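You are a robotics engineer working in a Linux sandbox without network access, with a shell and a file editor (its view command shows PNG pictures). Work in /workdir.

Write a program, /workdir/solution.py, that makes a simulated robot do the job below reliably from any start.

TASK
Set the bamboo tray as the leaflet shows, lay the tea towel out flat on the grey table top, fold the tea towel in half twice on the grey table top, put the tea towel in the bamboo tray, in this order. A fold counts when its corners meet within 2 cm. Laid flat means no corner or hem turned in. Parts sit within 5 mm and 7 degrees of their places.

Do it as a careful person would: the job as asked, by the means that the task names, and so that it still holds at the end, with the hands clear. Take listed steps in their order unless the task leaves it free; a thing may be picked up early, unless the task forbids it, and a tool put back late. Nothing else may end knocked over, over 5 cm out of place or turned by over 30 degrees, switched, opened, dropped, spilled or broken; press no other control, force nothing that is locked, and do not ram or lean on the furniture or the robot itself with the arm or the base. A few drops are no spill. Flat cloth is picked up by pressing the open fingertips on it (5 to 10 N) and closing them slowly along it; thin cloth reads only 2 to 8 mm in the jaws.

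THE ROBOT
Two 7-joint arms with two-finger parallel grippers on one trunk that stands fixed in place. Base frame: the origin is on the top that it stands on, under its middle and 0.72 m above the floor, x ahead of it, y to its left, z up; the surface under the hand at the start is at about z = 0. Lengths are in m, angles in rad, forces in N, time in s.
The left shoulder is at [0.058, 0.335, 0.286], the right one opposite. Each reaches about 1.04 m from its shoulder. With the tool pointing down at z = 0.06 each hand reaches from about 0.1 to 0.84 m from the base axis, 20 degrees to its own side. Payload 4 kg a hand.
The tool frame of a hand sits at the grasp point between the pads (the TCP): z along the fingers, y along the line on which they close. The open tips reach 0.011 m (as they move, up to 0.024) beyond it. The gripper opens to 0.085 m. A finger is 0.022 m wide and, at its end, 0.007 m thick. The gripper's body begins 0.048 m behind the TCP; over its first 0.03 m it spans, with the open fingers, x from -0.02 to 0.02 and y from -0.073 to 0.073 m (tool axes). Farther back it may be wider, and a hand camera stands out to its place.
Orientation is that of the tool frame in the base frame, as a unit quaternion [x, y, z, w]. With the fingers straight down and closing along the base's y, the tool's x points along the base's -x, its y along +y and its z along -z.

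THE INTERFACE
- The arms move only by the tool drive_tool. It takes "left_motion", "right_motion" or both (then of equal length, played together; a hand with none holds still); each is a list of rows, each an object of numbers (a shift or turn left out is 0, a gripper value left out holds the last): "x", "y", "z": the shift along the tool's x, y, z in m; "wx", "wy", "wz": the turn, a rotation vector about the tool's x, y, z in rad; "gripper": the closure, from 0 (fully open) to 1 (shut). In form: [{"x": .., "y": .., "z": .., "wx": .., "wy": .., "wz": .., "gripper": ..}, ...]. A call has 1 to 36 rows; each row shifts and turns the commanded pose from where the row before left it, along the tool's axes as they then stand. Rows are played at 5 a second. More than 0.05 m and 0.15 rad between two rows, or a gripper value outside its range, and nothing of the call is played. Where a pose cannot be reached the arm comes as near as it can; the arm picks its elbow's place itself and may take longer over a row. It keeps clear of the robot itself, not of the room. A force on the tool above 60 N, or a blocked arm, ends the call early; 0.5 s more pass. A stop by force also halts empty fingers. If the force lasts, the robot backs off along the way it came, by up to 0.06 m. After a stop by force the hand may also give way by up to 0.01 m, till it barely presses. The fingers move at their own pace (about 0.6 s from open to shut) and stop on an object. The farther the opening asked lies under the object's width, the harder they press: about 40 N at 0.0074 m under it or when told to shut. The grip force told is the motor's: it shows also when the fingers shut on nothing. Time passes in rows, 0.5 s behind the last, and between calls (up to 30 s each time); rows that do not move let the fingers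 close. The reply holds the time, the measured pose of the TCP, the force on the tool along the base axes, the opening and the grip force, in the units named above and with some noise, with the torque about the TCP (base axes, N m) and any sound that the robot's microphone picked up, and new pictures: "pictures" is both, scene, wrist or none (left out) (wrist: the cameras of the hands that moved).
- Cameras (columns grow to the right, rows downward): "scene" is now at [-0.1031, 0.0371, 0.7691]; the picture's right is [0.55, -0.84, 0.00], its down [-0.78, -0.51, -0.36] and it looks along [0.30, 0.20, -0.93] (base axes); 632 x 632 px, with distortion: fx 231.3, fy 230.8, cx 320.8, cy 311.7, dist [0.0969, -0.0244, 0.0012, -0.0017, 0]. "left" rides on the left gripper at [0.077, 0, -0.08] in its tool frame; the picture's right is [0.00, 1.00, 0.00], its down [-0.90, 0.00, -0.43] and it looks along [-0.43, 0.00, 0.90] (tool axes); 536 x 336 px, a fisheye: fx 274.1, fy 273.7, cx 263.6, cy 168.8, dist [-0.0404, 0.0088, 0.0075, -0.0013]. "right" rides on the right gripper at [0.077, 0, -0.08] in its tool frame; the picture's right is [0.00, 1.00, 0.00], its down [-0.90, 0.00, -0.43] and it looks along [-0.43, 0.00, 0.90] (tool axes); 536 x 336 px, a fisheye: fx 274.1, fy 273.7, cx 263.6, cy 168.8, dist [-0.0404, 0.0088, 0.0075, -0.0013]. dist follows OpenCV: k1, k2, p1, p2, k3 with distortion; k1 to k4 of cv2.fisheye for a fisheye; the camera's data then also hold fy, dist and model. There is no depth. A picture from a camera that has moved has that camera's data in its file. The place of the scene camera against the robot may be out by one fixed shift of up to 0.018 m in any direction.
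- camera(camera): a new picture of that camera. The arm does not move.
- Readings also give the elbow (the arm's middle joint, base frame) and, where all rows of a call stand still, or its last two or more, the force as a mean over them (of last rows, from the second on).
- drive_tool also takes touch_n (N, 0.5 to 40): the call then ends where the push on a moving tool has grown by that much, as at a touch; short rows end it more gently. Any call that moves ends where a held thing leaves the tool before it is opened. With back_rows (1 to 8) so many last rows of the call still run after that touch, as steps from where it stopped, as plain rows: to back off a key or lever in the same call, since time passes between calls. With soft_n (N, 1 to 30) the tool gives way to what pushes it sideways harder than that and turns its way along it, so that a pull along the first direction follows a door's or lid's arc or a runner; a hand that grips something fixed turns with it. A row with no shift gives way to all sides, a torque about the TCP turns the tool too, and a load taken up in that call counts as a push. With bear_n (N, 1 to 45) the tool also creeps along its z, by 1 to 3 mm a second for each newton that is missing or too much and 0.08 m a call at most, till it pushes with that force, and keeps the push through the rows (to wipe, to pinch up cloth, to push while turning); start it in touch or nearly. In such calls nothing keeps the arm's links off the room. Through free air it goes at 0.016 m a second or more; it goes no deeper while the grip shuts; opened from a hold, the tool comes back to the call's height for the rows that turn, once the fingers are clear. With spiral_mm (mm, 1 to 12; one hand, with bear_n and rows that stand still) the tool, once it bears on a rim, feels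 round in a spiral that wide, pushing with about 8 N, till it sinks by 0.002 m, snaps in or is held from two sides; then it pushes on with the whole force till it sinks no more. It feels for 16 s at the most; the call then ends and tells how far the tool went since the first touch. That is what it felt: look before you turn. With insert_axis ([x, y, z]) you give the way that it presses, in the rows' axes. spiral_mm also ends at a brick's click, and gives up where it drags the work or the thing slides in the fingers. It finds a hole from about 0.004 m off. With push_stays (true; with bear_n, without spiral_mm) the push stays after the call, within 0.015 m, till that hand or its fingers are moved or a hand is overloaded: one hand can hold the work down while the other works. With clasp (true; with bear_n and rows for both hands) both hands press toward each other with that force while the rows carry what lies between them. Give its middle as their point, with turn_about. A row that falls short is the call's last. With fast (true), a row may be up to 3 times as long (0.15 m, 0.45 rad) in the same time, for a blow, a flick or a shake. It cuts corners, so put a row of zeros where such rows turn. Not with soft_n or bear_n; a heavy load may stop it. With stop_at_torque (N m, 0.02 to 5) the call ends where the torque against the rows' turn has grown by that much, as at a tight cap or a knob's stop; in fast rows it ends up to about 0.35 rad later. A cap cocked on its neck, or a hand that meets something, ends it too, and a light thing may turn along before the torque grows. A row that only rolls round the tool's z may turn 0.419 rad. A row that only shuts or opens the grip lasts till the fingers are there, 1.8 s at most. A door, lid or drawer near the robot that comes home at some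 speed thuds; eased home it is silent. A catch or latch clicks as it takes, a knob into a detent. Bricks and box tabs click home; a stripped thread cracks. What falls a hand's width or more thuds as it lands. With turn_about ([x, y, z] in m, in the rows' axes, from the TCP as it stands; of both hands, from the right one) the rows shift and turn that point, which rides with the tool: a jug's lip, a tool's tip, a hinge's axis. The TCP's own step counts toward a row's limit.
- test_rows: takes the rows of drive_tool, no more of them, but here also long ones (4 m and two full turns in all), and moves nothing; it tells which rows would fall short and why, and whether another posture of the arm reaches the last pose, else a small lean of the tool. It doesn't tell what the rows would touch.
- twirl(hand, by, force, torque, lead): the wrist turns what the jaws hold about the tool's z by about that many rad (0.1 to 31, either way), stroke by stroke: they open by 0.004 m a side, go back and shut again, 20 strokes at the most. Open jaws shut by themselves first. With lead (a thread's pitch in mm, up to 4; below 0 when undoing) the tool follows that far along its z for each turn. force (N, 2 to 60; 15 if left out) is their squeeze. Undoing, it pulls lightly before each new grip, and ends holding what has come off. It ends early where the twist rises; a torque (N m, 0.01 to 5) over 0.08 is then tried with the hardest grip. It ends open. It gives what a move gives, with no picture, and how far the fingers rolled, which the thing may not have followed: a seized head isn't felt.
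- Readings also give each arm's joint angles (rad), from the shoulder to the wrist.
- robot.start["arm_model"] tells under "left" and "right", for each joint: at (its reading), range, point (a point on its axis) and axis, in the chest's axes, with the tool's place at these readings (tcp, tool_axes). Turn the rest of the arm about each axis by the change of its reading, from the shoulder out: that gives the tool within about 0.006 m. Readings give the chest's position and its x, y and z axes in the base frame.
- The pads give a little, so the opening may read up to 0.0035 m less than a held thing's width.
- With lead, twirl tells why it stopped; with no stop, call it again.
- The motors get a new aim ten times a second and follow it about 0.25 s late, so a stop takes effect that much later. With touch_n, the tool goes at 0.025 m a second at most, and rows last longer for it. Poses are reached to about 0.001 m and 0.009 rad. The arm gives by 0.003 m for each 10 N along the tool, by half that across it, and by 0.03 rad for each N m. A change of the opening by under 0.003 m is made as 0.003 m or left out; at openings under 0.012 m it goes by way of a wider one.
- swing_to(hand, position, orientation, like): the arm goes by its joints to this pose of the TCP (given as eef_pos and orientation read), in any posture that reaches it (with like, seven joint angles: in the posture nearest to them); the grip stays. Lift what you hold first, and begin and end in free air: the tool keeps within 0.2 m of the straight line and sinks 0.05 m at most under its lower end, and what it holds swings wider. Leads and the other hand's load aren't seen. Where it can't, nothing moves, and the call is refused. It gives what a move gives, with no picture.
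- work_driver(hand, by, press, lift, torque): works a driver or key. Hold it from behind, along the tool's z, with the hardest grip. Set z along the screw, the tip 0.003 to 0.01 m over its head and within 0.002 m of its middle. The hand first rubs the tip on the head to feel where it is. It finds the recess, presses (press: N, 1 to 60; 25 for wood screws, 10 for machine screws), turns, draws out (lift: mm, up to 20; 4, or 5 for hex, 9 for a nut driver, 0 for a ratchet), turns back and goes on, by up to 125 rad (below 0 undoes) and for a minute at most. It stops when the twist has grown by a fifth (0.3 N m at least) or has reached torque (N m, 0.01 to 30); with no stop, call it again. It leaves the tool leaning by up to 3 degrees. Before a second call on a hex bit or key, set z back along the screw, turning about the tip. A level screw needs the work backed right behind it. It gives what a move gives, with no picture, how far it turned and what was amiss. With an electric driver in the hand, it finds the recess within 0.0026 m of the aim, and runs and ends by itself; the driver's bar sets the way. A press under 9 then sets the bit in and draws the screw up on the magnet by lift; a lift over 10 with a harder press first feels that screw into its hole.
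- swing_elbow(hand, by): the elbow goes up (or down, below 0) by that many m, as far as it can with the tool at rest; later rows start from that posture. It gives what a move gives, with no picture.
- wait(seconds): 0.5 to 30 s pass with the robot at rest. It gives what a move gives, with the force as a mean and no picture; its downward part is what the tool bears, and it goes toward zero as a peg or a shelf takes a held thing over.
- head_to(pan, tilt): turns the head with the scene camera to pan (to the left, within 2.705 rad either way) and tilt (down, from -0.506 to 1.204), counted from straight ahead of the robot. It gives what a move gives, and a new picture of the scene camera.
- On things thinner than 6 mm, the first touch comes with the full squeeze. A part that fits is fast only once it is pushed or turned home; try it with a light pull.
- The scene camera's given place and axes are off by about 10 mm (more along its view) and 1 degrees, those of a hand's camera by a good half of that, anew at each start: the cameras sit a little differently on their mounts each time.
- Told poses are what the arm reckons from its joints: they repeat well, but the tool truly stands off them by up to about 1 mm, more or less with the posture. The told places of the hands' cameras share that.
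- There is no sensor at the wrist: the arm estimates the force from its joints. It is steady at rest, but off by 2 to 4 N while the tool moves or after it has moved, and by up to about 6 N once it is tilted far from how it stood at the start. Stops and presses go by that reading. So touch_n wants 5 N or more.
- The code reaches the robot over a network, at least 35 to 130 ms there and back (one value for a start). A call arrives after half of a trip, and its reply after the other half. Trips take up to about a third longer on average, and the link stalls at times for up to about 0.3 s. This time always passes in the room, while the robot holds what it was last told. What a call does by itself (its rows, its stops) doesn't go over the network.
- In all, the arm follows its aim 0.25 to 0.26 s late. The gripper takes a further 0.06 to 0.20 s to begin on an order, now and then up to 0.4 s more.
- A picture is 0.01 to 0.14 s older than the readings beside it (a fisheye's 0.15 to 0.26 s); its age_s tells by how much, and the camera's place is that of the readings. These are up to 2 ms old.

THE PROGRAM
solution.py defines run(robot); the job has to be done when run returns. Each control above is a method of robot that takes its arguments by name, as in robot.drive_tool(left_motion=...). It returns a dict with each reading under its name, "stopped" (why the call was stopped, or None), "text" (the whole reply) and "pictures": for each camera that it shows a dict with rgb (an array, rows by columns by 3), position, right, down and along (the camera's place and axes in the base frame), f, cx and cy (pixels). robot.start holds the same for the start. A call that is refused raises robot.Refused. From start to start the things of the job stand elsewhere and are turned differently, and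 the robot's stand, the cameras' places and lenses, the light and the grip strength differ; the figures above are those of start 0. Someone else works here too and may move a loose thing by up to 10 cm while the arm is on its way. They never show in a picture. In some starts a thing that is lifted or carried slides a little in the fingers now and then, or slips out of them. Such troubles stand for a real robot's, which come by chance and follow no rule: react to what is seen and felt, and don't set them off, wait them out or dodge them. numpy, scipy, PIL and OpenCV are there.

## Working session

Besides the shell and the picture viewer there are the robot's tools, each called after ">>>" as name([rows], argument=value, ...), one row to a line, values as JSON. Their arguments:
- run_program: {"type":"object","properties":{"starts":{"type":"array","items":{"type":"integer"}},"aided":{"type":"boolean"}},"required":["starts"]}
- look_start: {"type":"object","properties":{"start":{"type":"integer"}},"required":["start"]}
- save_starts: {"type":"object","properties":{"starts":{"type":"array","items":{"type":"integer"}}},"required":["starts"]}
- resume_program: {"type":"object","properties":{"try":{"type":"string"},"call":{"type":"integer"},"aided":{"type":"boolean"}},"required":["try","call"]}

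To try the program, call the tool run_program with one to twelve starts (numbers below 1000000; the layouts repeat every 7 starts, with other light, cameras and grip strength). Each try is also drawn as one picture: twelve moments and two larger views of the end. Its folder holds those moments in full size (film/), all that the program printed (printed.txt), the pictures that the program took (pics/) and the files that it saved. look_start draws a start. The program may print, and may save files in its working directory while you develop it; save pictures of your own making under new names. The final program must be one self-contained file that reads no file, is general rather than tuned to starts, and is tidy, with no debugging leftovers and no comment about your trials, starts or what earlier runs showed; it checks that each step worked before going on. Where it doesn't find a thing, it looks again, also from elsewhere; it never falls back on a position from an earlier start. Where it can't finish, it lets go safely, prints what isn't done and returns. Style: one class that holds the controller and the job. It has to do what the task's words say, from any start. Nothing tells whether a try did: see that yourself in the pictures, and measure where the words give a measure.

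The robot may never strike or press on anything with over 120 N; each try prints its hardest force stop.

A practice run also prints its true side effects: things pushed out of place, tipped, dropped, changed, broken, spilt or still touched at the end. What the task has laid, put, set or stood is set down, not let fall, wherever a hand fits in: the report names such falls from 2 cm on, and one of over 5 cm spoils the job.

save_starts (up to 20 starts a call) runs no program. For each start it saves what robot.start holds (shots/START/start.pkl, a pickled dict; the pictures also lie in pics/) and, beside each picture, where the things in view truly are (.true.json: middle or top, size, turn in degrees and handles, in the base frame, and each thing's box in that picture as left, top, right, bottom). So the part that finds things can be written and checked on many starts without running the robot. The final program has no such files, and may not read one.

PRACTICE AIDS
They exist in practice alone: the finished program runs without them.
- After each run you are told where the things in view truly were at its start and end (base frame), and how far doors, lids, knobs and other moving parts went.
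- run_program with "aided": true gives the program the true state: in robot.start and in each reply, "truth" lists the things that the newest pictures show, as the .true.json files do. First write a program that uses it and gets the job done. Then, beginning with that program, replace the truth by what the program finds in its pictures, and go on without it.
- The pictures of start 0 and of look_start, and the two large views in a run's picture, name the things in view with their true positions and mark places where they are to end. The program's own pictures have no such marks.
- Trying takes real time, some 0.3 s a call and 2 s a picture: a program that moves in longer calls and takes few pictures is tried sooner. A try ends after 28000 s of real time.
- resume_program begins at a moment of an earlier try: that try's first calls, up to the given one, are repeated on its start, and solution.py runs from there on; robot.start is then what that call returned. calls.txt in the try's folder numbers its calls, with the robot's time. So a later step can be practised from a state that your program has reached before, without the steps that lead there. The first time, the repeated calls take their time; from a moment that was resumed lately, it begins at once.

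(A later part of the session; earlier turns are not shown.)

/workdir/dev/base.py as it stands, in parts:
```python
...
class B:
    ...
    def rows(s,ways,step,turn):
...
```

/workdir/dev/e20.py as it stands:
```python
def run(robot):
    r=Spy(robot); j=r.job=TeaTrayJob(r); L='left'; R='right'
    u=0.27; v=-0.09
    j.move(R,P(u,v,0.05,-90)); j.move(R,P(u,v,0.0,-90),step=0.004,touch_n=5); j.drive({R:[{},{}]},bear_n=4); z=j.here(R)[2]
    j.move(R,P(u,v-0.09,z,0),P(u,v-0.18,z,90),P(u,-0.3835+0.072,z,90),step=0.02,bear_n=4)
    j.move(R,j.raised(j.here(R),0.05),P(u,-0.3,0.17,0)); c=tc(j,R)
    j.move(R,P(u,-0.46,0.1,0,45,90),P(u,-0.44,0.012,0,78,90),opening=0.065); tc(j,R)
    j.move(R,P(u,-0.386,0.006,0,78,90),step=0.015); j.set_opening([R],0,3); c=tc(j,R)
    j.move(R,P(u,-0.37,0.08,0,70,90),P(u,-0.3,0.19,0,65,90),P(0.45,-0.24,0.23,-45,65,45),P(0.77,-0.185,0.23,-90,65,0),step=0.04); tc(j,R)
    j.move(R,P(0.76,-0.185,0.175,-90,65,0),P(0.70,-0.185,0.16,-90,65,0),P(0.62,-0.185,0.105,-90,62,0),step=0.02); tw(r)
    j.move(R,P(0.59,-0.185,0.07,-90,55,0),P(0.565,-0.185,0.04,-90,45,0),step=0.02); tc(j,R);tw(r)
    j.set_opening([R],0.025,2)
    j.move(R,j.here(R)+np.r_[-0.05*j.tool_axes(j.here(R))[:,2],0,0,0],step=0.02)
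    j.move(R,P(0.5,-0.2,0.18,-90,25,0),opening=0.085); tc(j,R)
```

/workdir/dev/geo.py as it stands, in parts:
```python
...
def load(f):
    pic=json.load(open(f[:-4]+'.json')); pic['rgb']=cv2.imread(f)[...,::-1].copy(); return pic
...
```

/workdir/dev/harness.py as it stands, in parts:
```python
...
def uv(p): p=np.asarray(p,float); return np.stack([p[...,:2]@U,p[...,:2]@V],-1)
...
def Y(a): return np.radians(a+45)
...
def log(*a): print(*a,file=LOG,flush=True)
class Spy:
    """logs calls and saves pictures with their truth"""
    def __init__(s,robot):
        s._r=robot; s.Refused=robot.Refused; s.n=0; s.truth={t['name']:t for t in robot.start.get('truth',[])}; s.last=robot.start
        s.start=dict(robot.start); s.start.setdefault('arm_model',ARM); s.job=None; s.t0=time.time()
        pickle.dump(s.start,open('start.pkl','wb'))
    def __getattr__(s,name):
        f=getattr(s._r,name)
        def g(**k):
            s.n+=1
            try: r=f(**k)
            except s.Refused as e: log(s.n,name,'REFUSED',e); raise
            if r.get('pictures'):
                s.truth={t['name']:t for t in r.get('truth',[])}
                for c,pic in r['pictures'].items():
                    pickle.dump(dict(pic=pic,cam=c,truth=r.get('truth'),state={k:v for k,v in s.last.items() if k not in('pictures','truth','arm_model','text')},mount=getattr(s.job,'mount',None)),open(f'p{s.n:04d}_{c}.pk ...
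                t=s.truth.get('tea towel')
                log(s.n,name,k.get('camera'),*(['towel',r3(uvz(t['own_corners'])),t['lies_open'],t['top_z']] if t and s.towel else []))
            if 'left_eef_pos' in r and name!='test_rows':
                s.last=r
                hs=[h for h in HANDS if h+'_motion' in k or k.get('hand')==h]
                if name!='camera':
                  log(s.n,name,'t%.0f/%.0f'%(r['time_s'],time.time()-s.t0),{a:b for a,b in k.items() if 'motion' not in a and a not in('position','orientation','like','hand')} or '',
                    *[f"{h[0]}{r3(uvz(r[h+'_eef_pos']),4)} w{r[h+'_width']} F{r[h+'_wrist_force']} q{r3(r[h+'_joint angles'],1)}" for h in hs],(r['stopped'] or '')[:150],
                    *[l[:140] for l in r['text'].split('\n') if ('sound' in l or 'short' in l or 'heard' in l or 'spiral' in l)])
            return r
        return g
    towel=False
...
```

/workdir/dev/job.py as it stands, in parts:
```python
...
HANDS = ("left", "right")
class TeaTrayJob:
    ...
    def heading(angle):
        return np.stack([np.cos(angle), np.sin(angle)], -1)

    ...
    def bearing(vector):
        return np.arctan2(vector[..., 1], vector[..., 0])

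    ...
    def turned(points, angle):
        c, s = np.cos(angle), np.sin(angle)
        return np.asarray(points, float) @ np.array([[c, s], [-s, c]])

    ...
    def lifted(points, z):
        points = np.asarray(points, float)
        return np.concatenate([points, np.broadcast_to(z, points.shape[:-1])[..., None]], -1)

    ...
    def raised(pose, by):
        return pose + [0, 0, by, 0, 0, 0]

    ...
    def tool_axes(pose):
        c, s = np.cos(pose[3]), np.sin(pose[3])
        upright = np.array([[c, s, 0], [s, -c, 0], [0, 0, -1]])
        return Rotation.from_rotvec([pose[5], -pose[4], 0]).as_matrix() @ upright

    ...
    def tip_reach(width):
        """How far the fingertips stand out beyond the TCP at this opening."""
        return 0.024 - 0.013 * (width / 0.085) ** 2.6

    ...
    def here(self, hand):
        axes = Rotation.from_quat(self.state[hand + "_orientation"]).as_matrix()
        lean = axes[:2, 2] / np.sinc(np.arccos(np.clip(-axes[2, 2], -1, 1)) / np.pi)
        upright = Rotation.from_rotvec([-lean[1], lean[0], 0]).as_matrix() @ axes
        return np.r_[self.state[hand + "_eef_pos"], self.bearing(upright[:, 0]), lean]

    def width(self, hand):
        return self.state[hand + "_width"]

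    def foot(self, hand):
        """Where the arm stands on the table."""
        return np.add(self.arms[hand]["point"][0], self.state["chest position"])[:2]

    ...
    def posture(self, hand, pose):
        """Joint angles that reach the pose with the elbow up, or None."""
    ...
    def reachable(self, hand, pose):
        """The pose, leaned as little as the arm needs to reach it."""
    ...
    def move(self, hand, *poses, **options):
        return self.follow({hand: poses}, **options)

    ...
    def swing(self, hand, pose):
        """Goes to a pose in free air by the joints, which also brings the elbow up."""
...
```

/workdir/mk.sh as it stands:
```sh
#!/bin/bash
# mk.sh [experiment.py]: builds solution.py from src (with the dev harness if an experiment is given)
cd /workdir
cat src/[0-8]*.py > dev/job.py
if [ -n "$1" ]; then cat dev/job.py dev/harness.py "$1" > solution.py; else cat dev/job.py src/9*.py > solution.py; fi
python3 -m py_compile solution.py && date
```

View /workdir/v/a.png

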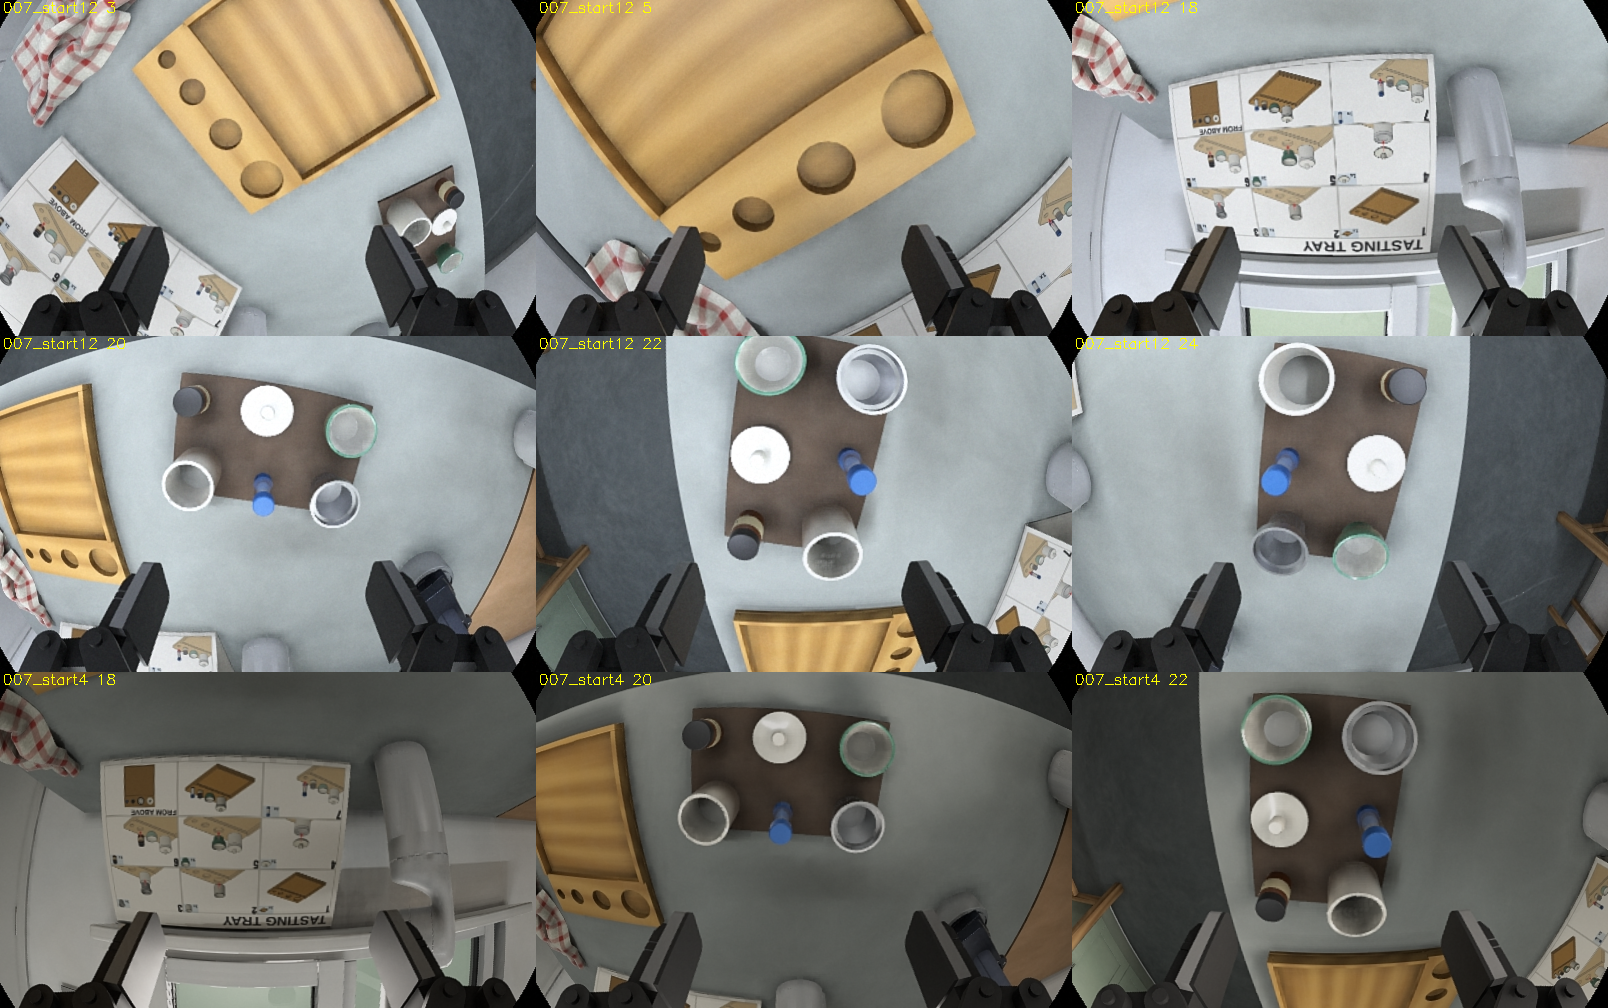

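View /workdir/v/b.png

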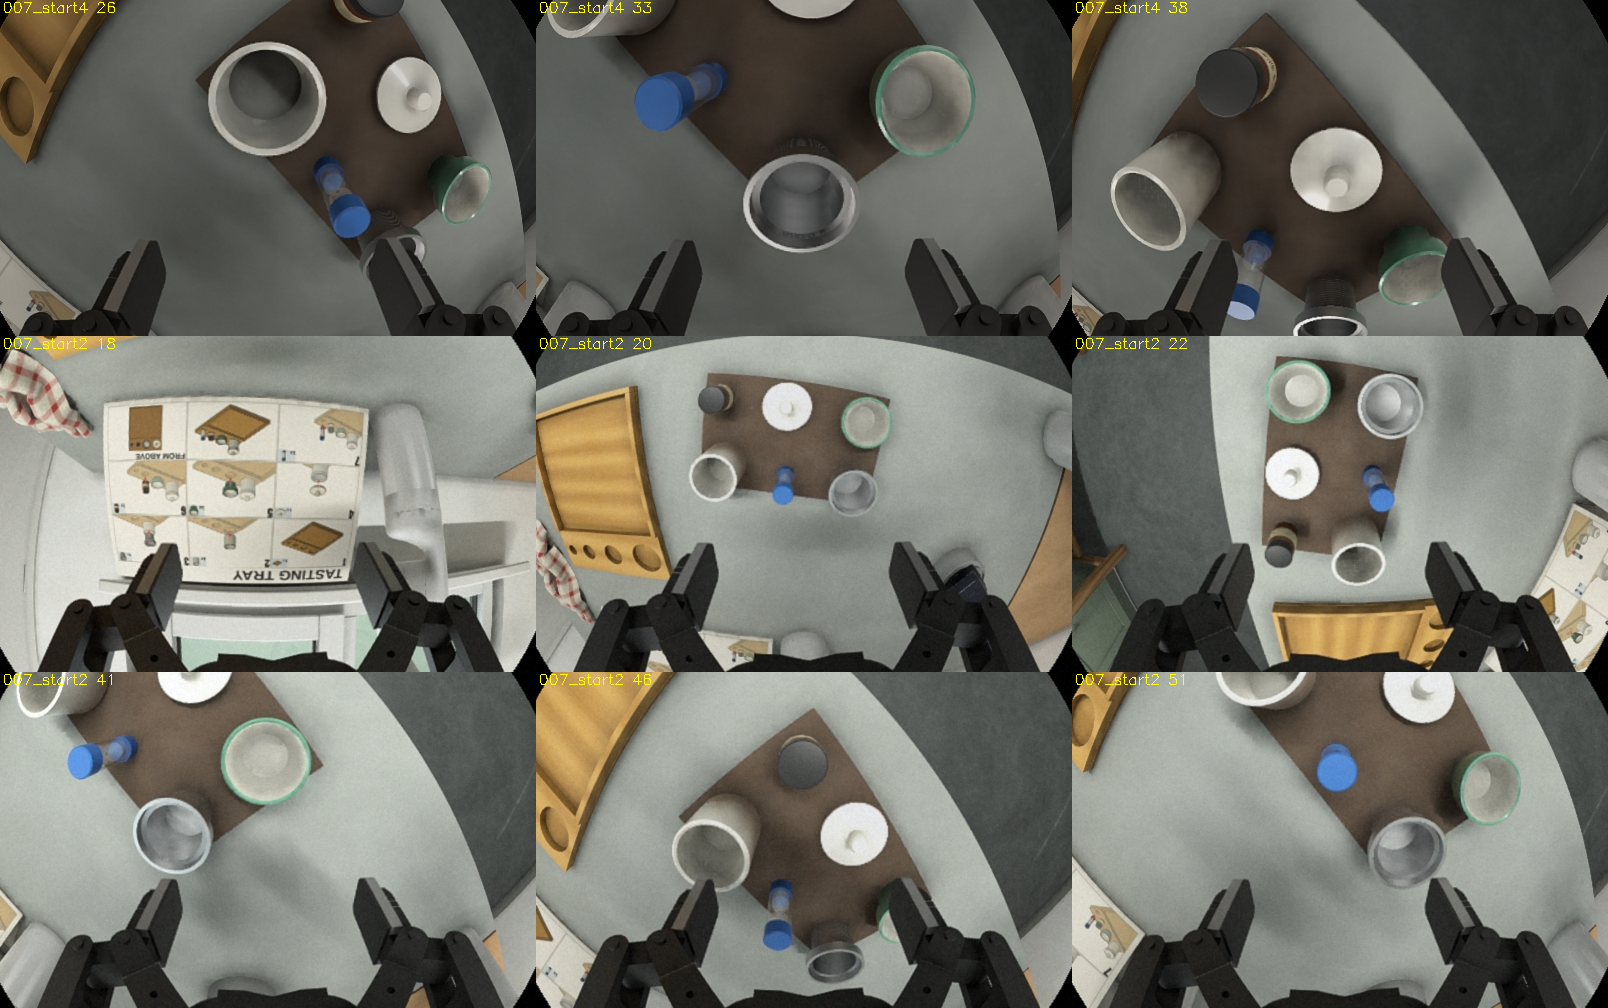

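```bash
cd /workdir; cat > src/05_init.py <<'EOF'
    WRIST = 0.31
    TRAY = np.array([0.13, 0.16])
    RIM, BLOCK, FLOOR = 0.024, 0.018, 0.006
    WELLS = np.array([[-0.0931, 0.1155], [-0.0143, 0.1155], [0.0534, 0.1155], [0.1063, 0.1155]])
    WELL_RADII = (0.0288, 0.0208, 0.0167, 0.0116)
    RECESS = np.array([0.0, -0.041])

    def __init__(self, robot):
        self.robot = robot
        self.state = robot.start
        self.arms = robot.start["arm_model"]
        self.mounts = {camera: np.zeros(6) for camera in HANDS + ("scene",)}
        self.tray = None

EOF
cat > src/20_camera.py <<'EOF'

    # ------------------------------------------------------------------ cameras

    def look(self, camera):
        """A picture taken once the arms have settled."""
        self.state = self.robot.wait(seconds=0.5)
        view = dict(self.robot.camera(camera=camera)["pictures"][camera], camera=camera)
        if camera in HANDS:
            view.update(pose=self.here(camera), width=self.width(camera))
        return view

    def viewpoint(self, hand, target, distance, yaw, lean=0.0):
        """A pose within reach from which the hand's camera has the target in the middle of its free view."""
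        away = self.heading(self.bearing(target[:2] - self.foot(hand)))
        if np.linalg.norm(target[:2] - self.foot(hand)) < 0.35:
            away = -away
        for tip in np.arange(lean, 1.1, 0.06):
            pose = self.pose(target, 0, yaw, tip * away)
            pose[:3] = target - self.tool_axes(pose) @ [0.05 - 0.25 * distance, 0, distance]
            if self.posture(hand, pose) is not None:
                break
        return pose

    def look_at(self, hand, target, distance, yaw, lean=0.0):
        self.move(hand, self.viewpoint(hand, target, distance, yaw, lean))
        return self.look(hand)

    def camera_frame(self, view, mount=None):
        mount = self.mounts[view["camera"]] if mount is None else mount
        axes = np.column_stack([view["right"], view["down"], view["along"]])
        return view["position"] + axes @ mount[:3], axes @ cv2.Rodrigues(mount[3:])[0]

    def project(self, view, points):
        position, axes = self.camera_frame(view)
        x, y, z = np.moveaxis((points - position) @ axes, -1, 0)
        k = view["dist"]
        if view["model"] == "fisheye":
            radius = np.hypot(x, y) + 1e-9
            angle = np.arctan2(radius, z)
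            scale = angle * np.polyval([k[3], k[2], k[1], k[0], 1], angle ** 2) / radius
            a, b, outside = x * scale, y * scale, angle > 1.08
        else:
            x, y = x / np.maximum(z, 0.01), y / np.maximum(z, 0.01)
            square = x * x + y * y
            scale = np.polyval([k[4], k[1], k[0], 1], square)
            a = x * scale + 2 * k[2] * x * y + k[3] * (square + 2 * x * x)
            b = y * scale + 2 * k[3] * x * y + k[2] * (square + 2 * y * y)
            outside = square > 3.5
        pixels = np.stack([view["f"] * a + view["cx"], view["fy"] * b + view["cy"]], -1)
        return np.where(outside[..., None], -99.0, pixels)

    def unhidden(self, view):
        """The picture as floats, blank (NaN) where the camera's own fingers stand in it."""
        picture = view["rgb"].astype(np.float32)
        if view["camera"] in HANDS:
            gap, tip = view["width"] / 2, self.tip_reach(view["width"])
            links = [(0.0125, gap - 0.001, gap + 0.009, tip + 0.001), (0.0125, gap - 0.001, gap + 0.016, tip - 0.038),
                     (0.021, 0.7 * gap - 0.008, 0.6 * gap + 0.042, -0.042)]
            hidden = np.zeros(picture.shape[:2], np.uint8)
            for side in (-1, 1):
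                for pair in (links[:2], links[1:]):
                    box = np.array([[x, side * y, z] for half, *ys, z in pair for x in (-half, half) for y in ys])
                    pixels = self.project(view, view["pose"][:3] + box @ self.tool_axes(view["pose"]).T)
                    cv2.fillConvexPoly(hidden, cv2.convexHull(pixels[pixels[:, 0] > -99].astype(np.int32)), 1)
            picture[hidden > 0] = np.nan
        return picture

    def sample(self, view, points):
        """The colours that the picture shows at a two-dimensional array of points; NaN where it shows none."""
        pixels = self.project(view, points).astype(np.float32)
        return cv2.remap(self.unhidden(view), pixels, None, cv2.INTER_LINEAR, borderValue=(np.nan,) * 3)

    @staticmethod
    def grid(centre, half, pitch):
        """Points round the centre, with x growing along the columns and y along the rows."""
        steps = np.arange(-round(half / pitch), round(half / pitch) + 1) * pitch
        return np.stack(np.meshgrid(steps, steps), -1) + centre[:2]

    @staticmethod
    def brightness(colours):
        return np.log(colours.mean(-1) + 15)

    @staticmethod
    def warmth(colours):
        return (colours[..., 0] - colours[..., 2]) / (colours.sum(-1) + 20)

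    def edge_points(self, view, shade, points, normals, reach):
        """Where the shade rises most steeply along each normal, and whether that is a clear edge."""
        steps = np.linspace(-reach, reach, 41)
        normals = self.lifted(normals, 0)
        profiles = shade(self.sample(view, points[:, None] + steps[:, None] * normals[:, None]))
        slopes = ndimage.gaussian_filter1d(profiles, max(1, 0.016 / reach), axis=1, order=1, mode="nearest")
        seen = np.isfinite(slopes).all(1)
        slopes = np.nan_to_num(slopes)
        best = slopes[:, 1:-1].argmax(1) + 1
        before, peak, after = (slopes[np.arange(len(points)), best + k] for k in (-1, 0, 1))
        shifts = steps[best] + np.clip((before - after) / (2 * (before - 2 * peak + after) - 1e-9), -1, 1) * reach / 20
        return points + shifts[:, None] * normals, seen & (peak > 0.001) & (peak > before) & (peak > after)

    @staticmethod
    def outlines(mask):
        return cv2.findContours(mask.astype(np.uint8), cv2.RETR_EXTERNAL, cv2.CHAIN_APPROX_NONE)[0]

    def best_rectangle(self, mask, points, size):
        """Middle and turn (x, y, yaw) of the patch in the mask that is a rectangle of these half sides, or None."""
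        best, least = None, 0.022
        for outline in self.outlines(ndimage.binary_opening(mask, iterations=2)):
            corners = points[outline[:, 0, 1], outline[:, 0, 0]].astype(np.float32)
            middle, sides, turn = cv2.minAreaRect(corners)
            for halves, quarter in ((sides, 0), (sides[::-1], 90)):
                error = np.abs(np.divide(halves, 2) - size).max()
                if error < least and cv2.contourArea(corners) > 0.55 * sides[0] * sides[1]:
                    best, least = np.r_[middle, np.radians(turn + quarter)], error
        return best
EOF
cat > src/30_tray.py <<'EOF'

    # ------------------------------------------------------------------ the tray

    def on_tray(self, points, tray=None):
        tray = self.tray if tray is None else tray
        return tray[:2] + self.turned(points, tray[2])

    def spot_tray(self, view):
        """Finds the tray roughly by its colour, and its end with the wells by their shade."""
        points = self.grid(np.array([0.45, 0.2]), 0.65, 0.003)
        tray = self.best_rectangle(self.warmth(self.sample(view, self.lifted(points, 0.012))) > 0.2, points, self.TRAY)
        if tray is None:
            return False

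        def likeness(candidate):
            if self.tray is not None:
                return np.cos(candidate[2] - self.tray[2])
            return sum(self.ring_scores([view], self.on_tray(well, candidate), 0.012, self.BLOCK, [radius])[1].max()
                       for well, radius in zip(self.WELLS, self.WELL_RADII))

        self.tray = max((tray, tray + [0, 0, np.pi]), key=likeness)
        return True

    def tray_edges(self, view, reach, wells):
        """Edges of the tray's outline and of the given wells: tray points, normals, camera rays and weights."""
        position, axes = self.camera_frame(view)
        eye = self.turned(position[:2] - self.tray[:2], -self.tray[2])
        features = []
        for normal in self.heading(np.arange(4) * np.pi / 2):
            side = normal * self.TRAY + np.outer(np.linspace(-0.9, 0.9, 25), self.turned(normal, np.pi / 2) * self.TRAY)
            top = np.where(side[:, 1] > 0.07, self.BLOCK, self.RIM) * ((eye - side) @ normal < 0)
            features.append((side, top, np.tile(normal, (25, 1)), lambda colours: -self.warmth(colours), 0.15))
        circle = self.heading(np.arange(40) * np.pi / 20)
        for well in wells:
            features.append((self.WELLS[well] + self.WELL_RADII[well] * circle, self.BLOCK, circle, self.brightness, 1))
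        edges = []
        for points, z, normals, shade, weight in features:
            found, clear = self.edge_points(view, shade, self.lifted(self.on_tray(points), z),
                                            self.turned(normals, self.tray[2]), reach)
            weights = weight / np.linalg.norm(found - position, axis=1)
            edges.append(np.column_stack([self.lifted(points, z), normals, (found - position) @ axes, weights])[clear])
        return np.split(np.vstack(edges), [3, 5, 8], axis=1)

    def fit_tray(self, views, wells, calibrate=False):
        """Fits the tray's place, and if asked the camera's mount, to its edges; False if they don't agree."""
        camera = views[0]["camera"]

        def misses(values, edges):
            parts = []
            for view, (points, normals, rays, weights) in zip(views, edges):
                position, axes = self.camera_frame(view, values[3:] if calibrate else None)
                rays = rays @ axes.T
                found = position[:2] + rays[:, :2] * (points[:, 2:] - position[2]) / rays[:, 2:]
                offsets = self.turned(found - values[:2], -values[2]) - points[:, :2]
                parts.append((offsets * normals).sum(1) * weights[:, 0])
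            return np.concatenate(parts + [0.05 * values[3:]])

        for reach in (0.025, 0.012, 0.006, 0.004, 0.003):
            edges = [self.tray_edges(view, reach, wells if reach < 0.01 else ()) for view in views]
            if sum(len(points) for points, *_ in edges) < 25 * len(views):
                return False
            fit = least_squares(misses, np.r_[self.tray, self.mounts[camera] if calibrate else []], args=(edges,),
                                loss="soft_l1", f_scale=reach / 5)
            self.tray = fit.x[:3]
            if calibrate:
                self.mounts[camera] = fit.x[3:]
        self.fun=fit.fun
        return np.median(np.abs(fit.fun)) < 0.003
EOF
cat > src/35_rings.py <<'EOF'

    # ------------------------------------------------------------------ round parts

    def ring_scores(self, views, centre, reach, z, radii, pitch=0.001):
        """Points round the centre, and for each how well circles about it at height z follow edges in all views."""
        margin = round(max(radii) / pitch) + 4
        points = self.grid(centre, reach + margin * pitch, pitch)
        offsets = self.grid(np.zeros(2), margin * pitch, pitch)
        ring = sum(np.exp(-0.5 * ((np.linalg.norm(offsets, axis=-1) - radius) / (0.8 * pitch)) ** 2) for radius in radii)
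        ring = (ring / ring.sum()).astype(np.float32)
        kernels = np.moveaxis(self.heading(2 * self.bearing(offsets)), -1, 0).astype(np.float32) * ring
        total, seen = 0, 0
        for view in views:
            colours = np.log(self.sample(view, self.lifted(points, z)) + 15)
            gx, gy = (ndimage.gaussian_filter(colours, (0.8, 0.8, 0), order=order) for order in ((0, 1, 0), (1, 0, 0)))
            energy = (gx * gx + gy * gy).sum(-1)
            weight = 1 / (np.sqrt(energy) * (np.sqrt(energy) + 0.05) + 1e-6)
            for part, kernel in zip((gx * gx - gy * gy, 2 * gx * gy), kernels):
                total = total + cv2.filter2D(np.nan_to_num(part.sum(-1) * weight), -1, kernel)
            seen = seen + cv2.filter2D(np.isfinite(energy).astype(np.float32), -1, ring)
        inner = np.s_[margin:-margin, margin:-margin]
        return points[inner], (total / np.maximum(seen, 0.6 * len(views)))[inner]
EOF
cat > dev/off.py <<'EOF'
import sys,glob,pickle,time,numpy as np,cv2
sys.path.insert(0,'/workdir/dev')
from job import *
from geo import uv,top
U=np.array([1,1])/2**.5; V=np.array([-1,1])/2**.5
def xy(u,v): return u*U+v*V
def r3(a,n=3): return np.round(np.asarray(a,float),n).tolist()
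class Fake:
    def __init__(s,d): s.start=pickle.load(open(d+'/start.pkl','rb'))
def job(d): return TeaTrayJob(Fake(d))
def view(j,f):
    d=pickle.load(open(f,'rb')); v=dict(d['pic'],camera=d['cam'],truth={t['name']:t for t in d['truth'] or []},file=f)
    j.state=d['state']
    if d['cam'] in HANDS: v.update(pose=j.here(d['cam']),width=j.width(d['cam']))
    if isinstance(d.get('mount'),dict): v['mounts']=d['mount']
    return v
def mont(ims,cols,f='v/a.png'):
    ims=list(ims)
    while len(ims)%cols: ims.append(ims[0]*0)
    cv2.imwrite(f,np.vstack([np.hstack(ims[i:i+cols]) for i in range(0,len(ims),cols)]))
def bgr(a): return np.nan_to_num(a).clip(0,255).astype(np.uint8)[...,::-1].copy()
EOF
./mk.sh dev/e20.py; cat > dev/t1.py <<'EOF'
from off import *
ims=[]
for st in (4,5):
    d=f'runs/008_start{st}'; j=job(d)
    t=time.time(); print(j.spot_tray(dict(j.robot.start['pictures']['scene'],camera='scene')),j.tray,time.time()-t)
    vs=[view(j,f) for f in sorted(glob.glob(d+'/p*left.pkl'))]
    print(j.spot_tray(vs[1]),j.tray)
    t=time.time(); print(j.fit_tray(vs[1:14:2],range(4),True),r3(j.tray,4),r3(j.mounts['left']*1000,1),np.median(abs(j.fun)),len(j.fun),time.time()-t)
    for k in (1,14,15,16,21,22,30,31,32)[:6 if st==4 else 9][-6:]: ims.append(bgr(np.where(np.isnan(j.unhidden(vs[k])),vs[k]['rgb']*[1,1,1]+np.array([80,0,80]),vs[k]['rgb'])))
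mont(ims,3)
for s in range(14):
    j=job(f'shots/{s}'); print(j.spot_tray(dict(j.robot.start['pictures']['scene'],camera='scene')),r3(j.tray),end='; ')
EOF
python3 dev/t1.py
```

```text
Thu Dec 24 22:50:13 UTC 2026
True [0.58291209 0.34426653 0.810393  ] 0.05914306640625
True [0.55575007 0.33725002 0.78539816]
True [0.5594, 0.3386, 0.7861] [-3.4, -3.4, 14.8, 8.9, 16.1, -0.8] 0.0005158382600830944 1558 0.26376938819885254
True [0.55049998 0.33500004 0.78539816] 0.03922533988952637
True [0.55949998 0.33950001 0.78539816]
True [0.561, 0.3379, 0.79] [0.6, -1.1, -6.1, -12.2, 2.0, -2.3] 0.0004936020015518893 1556 0.274799108505249
True [0.593, 0.336, 0.785]; True [0.563, 0.351, 0.802]; False nan; True [0.558, 0.348, 0.799]; True [0.583, 0.344, 0.81]; True [0.55, 0.335, 0.785]; True [0.604, 0.342, 0.809]; False nan; False nan; True [0.577, 0.298, 0.785]; True [0.564, 0.367, 0.785]; False nan; False nan; True [0.57, 0.359, 0.785]; 
```

View /workdir/v/a.png

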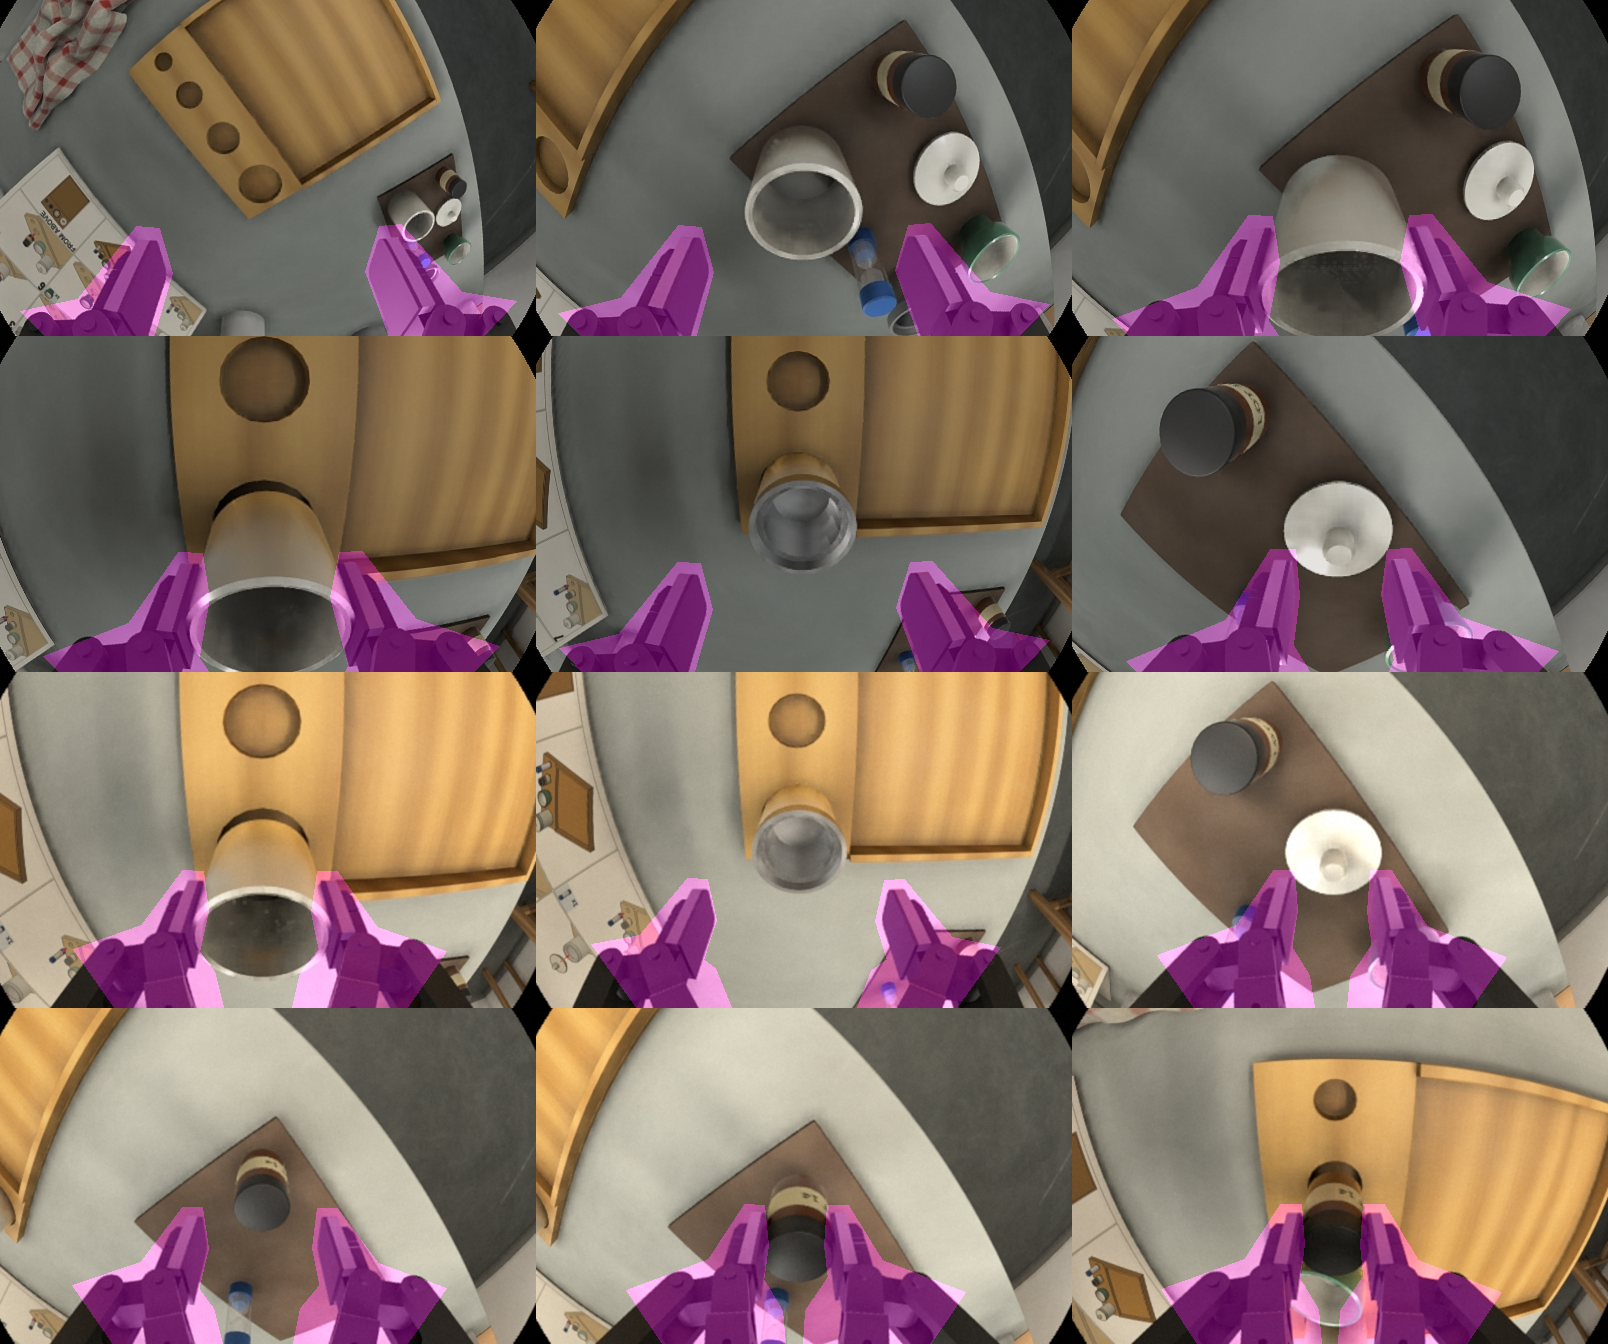

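```bash
cd /workdir; cat > dev/t2.py <<'EOF'
from off import *
ims=[]
for s in range(14):
    j=job(f'shots/{s}'); v=dict(j.robot.start['pictures']['scene'],camera='scene')
    pts=j.grid(np.array([0.45,0.2]),0.65,0.003); w=j.warmth(j.sample(v,j.lifted(pts,0.012)))
    o=[]
    for c in j.outlines(ndimage.binary_opening(w>0.2,iterations=2)):
        if len(c)>150: o.append(r3(cv2.minAreaRect(pts[c[:,0,1],c[:,0,0]].astype(np.float32))[1]))
    print(s,o,'table',r3(np.nanmedian(w[180:220,150:190])),'tray',r3(np.nanpercentile(w[245:275,245:275],[5,50])),'board',r3(np.nanpercentile(w[140:180,170:200],[90])))
EOF
python3 dev/t2.py
```

```text
0 [[0.28, 0.322]] table 0.006 tray [0.228, 0.244] board [0.102]
1 [[0.267, 0.317]] table 0.006 tray [0.233, 0.248] board [0.106]
2 [[0.248, 0.259]] table -0.011 tray [0.198, 0.209] board [0.081]
3 [[0.267, 0.316], [0.239, 0.313]] table 0.03 tray [0.248, 0.264] board [0.121]
4 [[0.271, 0.321]] table -0.0 tray [0.222, 0.235] board [0.095]
5 [[0.269, 0.32], [0.258, 0.317]] table 0.025 tray [0.244, 0.257] board [0.124]
6 [[0.261, 0.328]] table -0.01 tray [0.2, 0.212] board [0.078]
7 [[0.214, 0.255]] table -0.02 tray [0.189, 0.199] board [0.064]
8 [] table -0.031 tray [0.174, 0.185] board [0.051]
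9 [[0.242, 0.308]] table -0.019 tray [0.204, 0.222] board [0.076]
10 [[0.269, 0.316]] table -0.002 tray [0.215, 0.229] board [0.087]
11 [[0.263, 0.263]] table -0.035 tray [0.192, 0.205] board [0.055]
12 [[0.256, 0.263]] table -0.02 tray [0.195, 0.205] board [0.067]
13 [[0.272, 0.314]] table -0.002 tray [0.222, 0.235] board [0.094]
```

```bash
cd /workdir; python3 - <<'EOF'
import re
s=open('src/30_tray.py').read()
s=s.replace("""        tray = self.best_rectangle(self.warmth(self.sample(view, self.lifted(points, 0.012))) > 0.2, points, self.TRAY)
""","""        warmth = self.warmth(self.sample(view, self.lifted(points, 0.012)))
        tray = self.best_rectangle(warmth - np.nanpercentile(warmth, 30) > 0.15, points, self.TRAY)
""")
s+='''
    def calibrate(self, hand, sights):
        """Finds how the hand's camera sits on its mount, from views of the empty wells."""
        for _ in range(3):
            wells = self.lifted(self.on_tray(self.WELLS[1]), self.BLOCK)
            self.swing(hand, self.viewpoint(hand, self.lifted(self.tray[:2], 0), 0.28, self.tray[2] - 0.3))
            if self.spot_tray(self.look(hand)):
                wells = self.lifted(self.on_tray(self.WELLS[1]), self.BLOCK)
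                views = [self.look_at(hand, wells, distance, self.tray[2] + yaw, lean) for distance, yaw, lean in sights]
                if self.fit_tray(views, range(4), calibrate=True):
                    return
            self.mounts[hand] = np.zeros(6)
            self.spot_tray(self.look("scene"))
        raise RuntimeError("the tray's wells could not be measured")
'''
open('src/30_tray.py','w').write(s)
s=open('src/20_camera.py').read()
s=s.replace("""                     (0.021, 0.7 * gap - 0.008, 0.6 * gap + 0.042, -0.042)]
""","""                     (0.021, 0.7 * gap - 0.008, 0.6 * gap + 0.042, -0.042), (0.021, 0, 0.07, -0.056)]
""").replace("for pair in (links[:2], links[1:]):","for pair in zip(links, links[1:]):")
open('src/20_camera.py','w').write(s)
EOF
cat > src/25_table.py <<'EOF'

    # ------------------------------------------------------------------ the table

    def spot(self, along, inward):
        """The point so far along the table's free edge, counted from the robot, and so far in from that edge."""
        return self.turned(np.stack([along, np.add(inward, self.edge[1])], -1), self.edge[0])

    def on_table(self, points):
        """The inverse of spot."""
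        return self.turned(np.asarray(points)[..., :2], -self.edge[0]) - [0, self.edge[1]]

    def over(self, along, inward, z, yaw=0.0, lean=0.0, toward=0.0):
        """A pose given on the table, with its angles in degrees from the free edge's direction."""
        yaw, toward = self.edge[0] + np.radians([yaw, toward])
        return self.pose(self.spot(along, inward), z, yaw, np.radians(lean) * self.heading(toward))

    def spot_edge(self, view):
        """Finds the table's free edge roughly: the longest straight step to the dark floor, on the robot's right."""
        points = self.grid(np.array([0.45, 0.0]), 0.6, 0.005)
        shade = self.brightness(self.sample(view, self.lifted(points, 0)))
        slopes = np.nan_to_num(np.stack([ndimage.gaussian_filter(shade, 1, order=o) for o in ((0, 1), (1, 0))], -1))
        lines = []
        for angle in np.radians(np.arange(0, 90, 0.5)):
            inward = self.heading(angle + np.pi / 2)
            votes, bounds = np.histogram(points @ inward, 50, (-0.7, -0.2), weights=np.tanh(10 * slopes @ inward))
            lines.append((votes.max(), angle, bounds[votes.argmax()] + 0.005))
        self.edge = np.array(max(lines)[1:])
        return max(lines)[0] > 100

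    def fit_edge(self, views):
        """Measures the free edge closely; False if it doesn't show as a straight line."""
        along = np.arange(0.1, 0.7, 0.01)
        normals = np.tile(self.heading(self.edge[0] + np.pi / 2), (len(along), 1))
        for reach in (0.04, 0.008):
            points = self.lifted(self.spot(along, 0 * along), 0)
            edges = [self.edge_points(view, self.brightness, points, normals, reach) for view in views]
            found = np.vstack([places[clear, :2] for places, clear in edges])
            if len(found) < 20:
                return False
            fit = least_squares(lambda edge: found @ self.heading(edge[0] + np.pi / 2) - edge[1], self.edge,
                                loss="cauchy", f_scale=reach / 8)
            self.edge = fit.x
        return np.median(np.abs(fit.fun)) < 0.002
EOF
sed -i 's/        self.tray = None/        self.edge = None\n        self.tray = None/' src/05_init.py
./mk.sh dev/e20.py; cat > dev/t2.py <<'EOF'
from off import *
for s in range(14):
    j=job(f'shots/{s}'); v=dict(j.robot.start['pictures']['scene'],camera='scene'); t=time.time()
    print(s,j.spot_tray(v),r3(j.tray),j.spot_edge(v),r3(j.edge),'%.1f'%(time.time()-t),[r3(np.r_[uv(j.here(h)),j.here(h)[2]],2) for h in HANDS],j.state['head pan, tilt'])
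EOF
python3 dev/t2.py
```

```text
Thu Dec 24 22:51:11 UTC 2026
0 True [0.593, 0.338, 0.797] True [0.777, -0.385] 0.1 [[0.74, 0.14, 0.27], [0.3, -0.22, 0.26]] [0.578, 1.201]
1 True [0.563, 0.352, 0.799] True [0.803, -0.365] 0.1 [[0.63, 0.02, 0.3], [0.38, -0.26, 0.26]] [0.607, 1.201]
2 True [0.564, 0.336, 0.778] True [0.785, -0.365] 0.1 [[0.71, 0.09, 0.26], [0.28, -0.26, 0.24]] [0.504, 1.201]
3 True [0.558, 0.349, 0.802] True [0.785, -0.355] 0.1 [[0.64, 0.05, 0.34], [0.31, -0.22, 0.3]] [0.574, 1.201]
4 True [0.582, 0.346, 0.811] True [0.803, -0.385] 0.1 [[0.75, 0.05, 0.27], [0.38, -0.26, 0.26]] [0.675, 1.201]
5 True [0.552, 0.335, 0.785] True [0.794, -0.365] 0.1 [[0.65, 0.09, 0.34], [0.29, -0.23, 0.32]] [0.572, 1.201]
6 True [0.596, 0.34, 0.785] True [0.768, -0.385] 0.1 [[0.74, 0.14, 0.29], [0.29, -0.24, 0.31]] [0.623, 1.196]
7 True [0.586, 0.358, 0.785] True [0.785, -0.375] 0.1 [[0.7, 0.04, 0.24], [0.3, -0.23, 0.25]] [0.609, 1.201]
8 True [0.589, 0.343, 0.785] True [0.777, -0.375] 0.1 [[0.63, 0.03, 0.26], [0.28, -0.25, 0.25]] [0.571, 1.201]
9 True [0.571, 0.294, 0.785] True [0.785, -0.395] 0.1 [[0.75, 0.09, 0.24], [0.3, -0.23, 0.24]] [0.576, 1.201]
10 True [0.563, 0.368, 0.798] True [0.794, -0.345] 0.1 [[0.6, 0.03, 0.29], [0.31, -0.21, 0.33]] [0.52, 1.201]
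11 True [0.615, 0.364, 0.815] True [0.785, -0.385] 0.1 [[0.75, 0.09, 0.29], [0.29, -0.24, 0.26]] [0.548, 1.201]
12 True [0.584, 0.343, 0.801] True [0.785, -0.375] 0.1 [[0.74, 0.14, 0.27], [0.31, -0.22, 0.26]] [0.538, 1.201]
13 True [0.57, 0.36, 0.785] True [0.777, -0.345] 0.1 [[0.72, 0.13, 0.34], [0.29, -0.24, 0.24]] [0.614, 1.201]
```

```bash
cd /workdir; sed -i 's/for reach in (0.04, 0.008):/for reach in (0.06, 0.008):/' src/25_table.py
python3 - <<'EOF'
s=open('src/30_tray.py').read()
s=s.replace("""        for _ in range(3):
            wells = self.lifted(self.on_tray(self.WELLS[1]), self.BLOCK)
            self.swing""","""        for _ in range(3):
            self.swing""")
open('src/30_tray.py','w').write(s)
s=open('dev/harness.py').read()
s=s.replace("mount=getattr(s.job,'mount',None))","mount={k:v.copy() for k,v in s.job.mounts.items()},edge=s.job.edge,tray=s.job.tray)")
open('dev/harness.py','w').write(s)
EOF
cat > dev/e21.py <<'EOF'
def run(robot):
    r=Spy(robot); j=r.job=TeaTrayJob(r); L='left'; R='right'
    v=dict(r.start['pictures']['scene'],camera='scene'); j.spot_tray(v); j.spot_edge(v)
    j.move(L,j.raised(j.here(L),0.05),j.reachable(L,j.over(0.82,0.36,0.34,0)))
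    j.calibrate(R,[(0.2,-1.6,0),(0.13,-0.8,0),(0.16,0,0.8),(0.13,0.9,0),(0.2,1.7,0)]); log('CAL',r3(j.tray,4),r3(j.mounts[R]*1000,1),np.median(abs(j.fun)))
    vs=[j.look_at(R,j.lifted(j.spot(0.28,0.13),0.03),0.22,j.edge[0]+a) for a in (1.57,0,-1.57)]
    log('EDGE R',j.fit_edge(vs),r3(j.edge,4))
    j.move(R,j.over(0.02,-0.08,0.3,-45))
    j.calibrate(L,[(0.2,1.7,0),(0.11,1.0,0),(0.11,0,0),(0.16,0,0.45),(0.11,-2.2,0),(0.2,-3.0,0)]); log('CAL',r3(j.tray,4),r3(j.mounts[L]*1000,1),np.median(abs(j.fun)))
    vs=[j.look_at(L,j.lifted(j.spot(0.28,0.13),0.03),0.22,j.edge[0]+a) for a in (-3.14,-1.57,0)]
    log('EDGE L',j.fit_edge(vs),r3(j.edge,4))
    T=dict(r.truth)
    for n in ['brewing cup','steel infuser','china lid','tasting bowl','sample jar','sand timer']:
        c=T[n]['centre']; top=T[n]['foot_top_z'][1]
        j.move(L,j.pose(c[:2]-0.02*j.heading(Y(-45)),max(top+0.06,0.115),Y(-45))); j.look(L)
    j.move(L,j.raised(j.here(L),0.1))
EOF
./mk.sh dev/e21.py
```

```text
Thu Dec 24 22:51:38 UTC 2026
```

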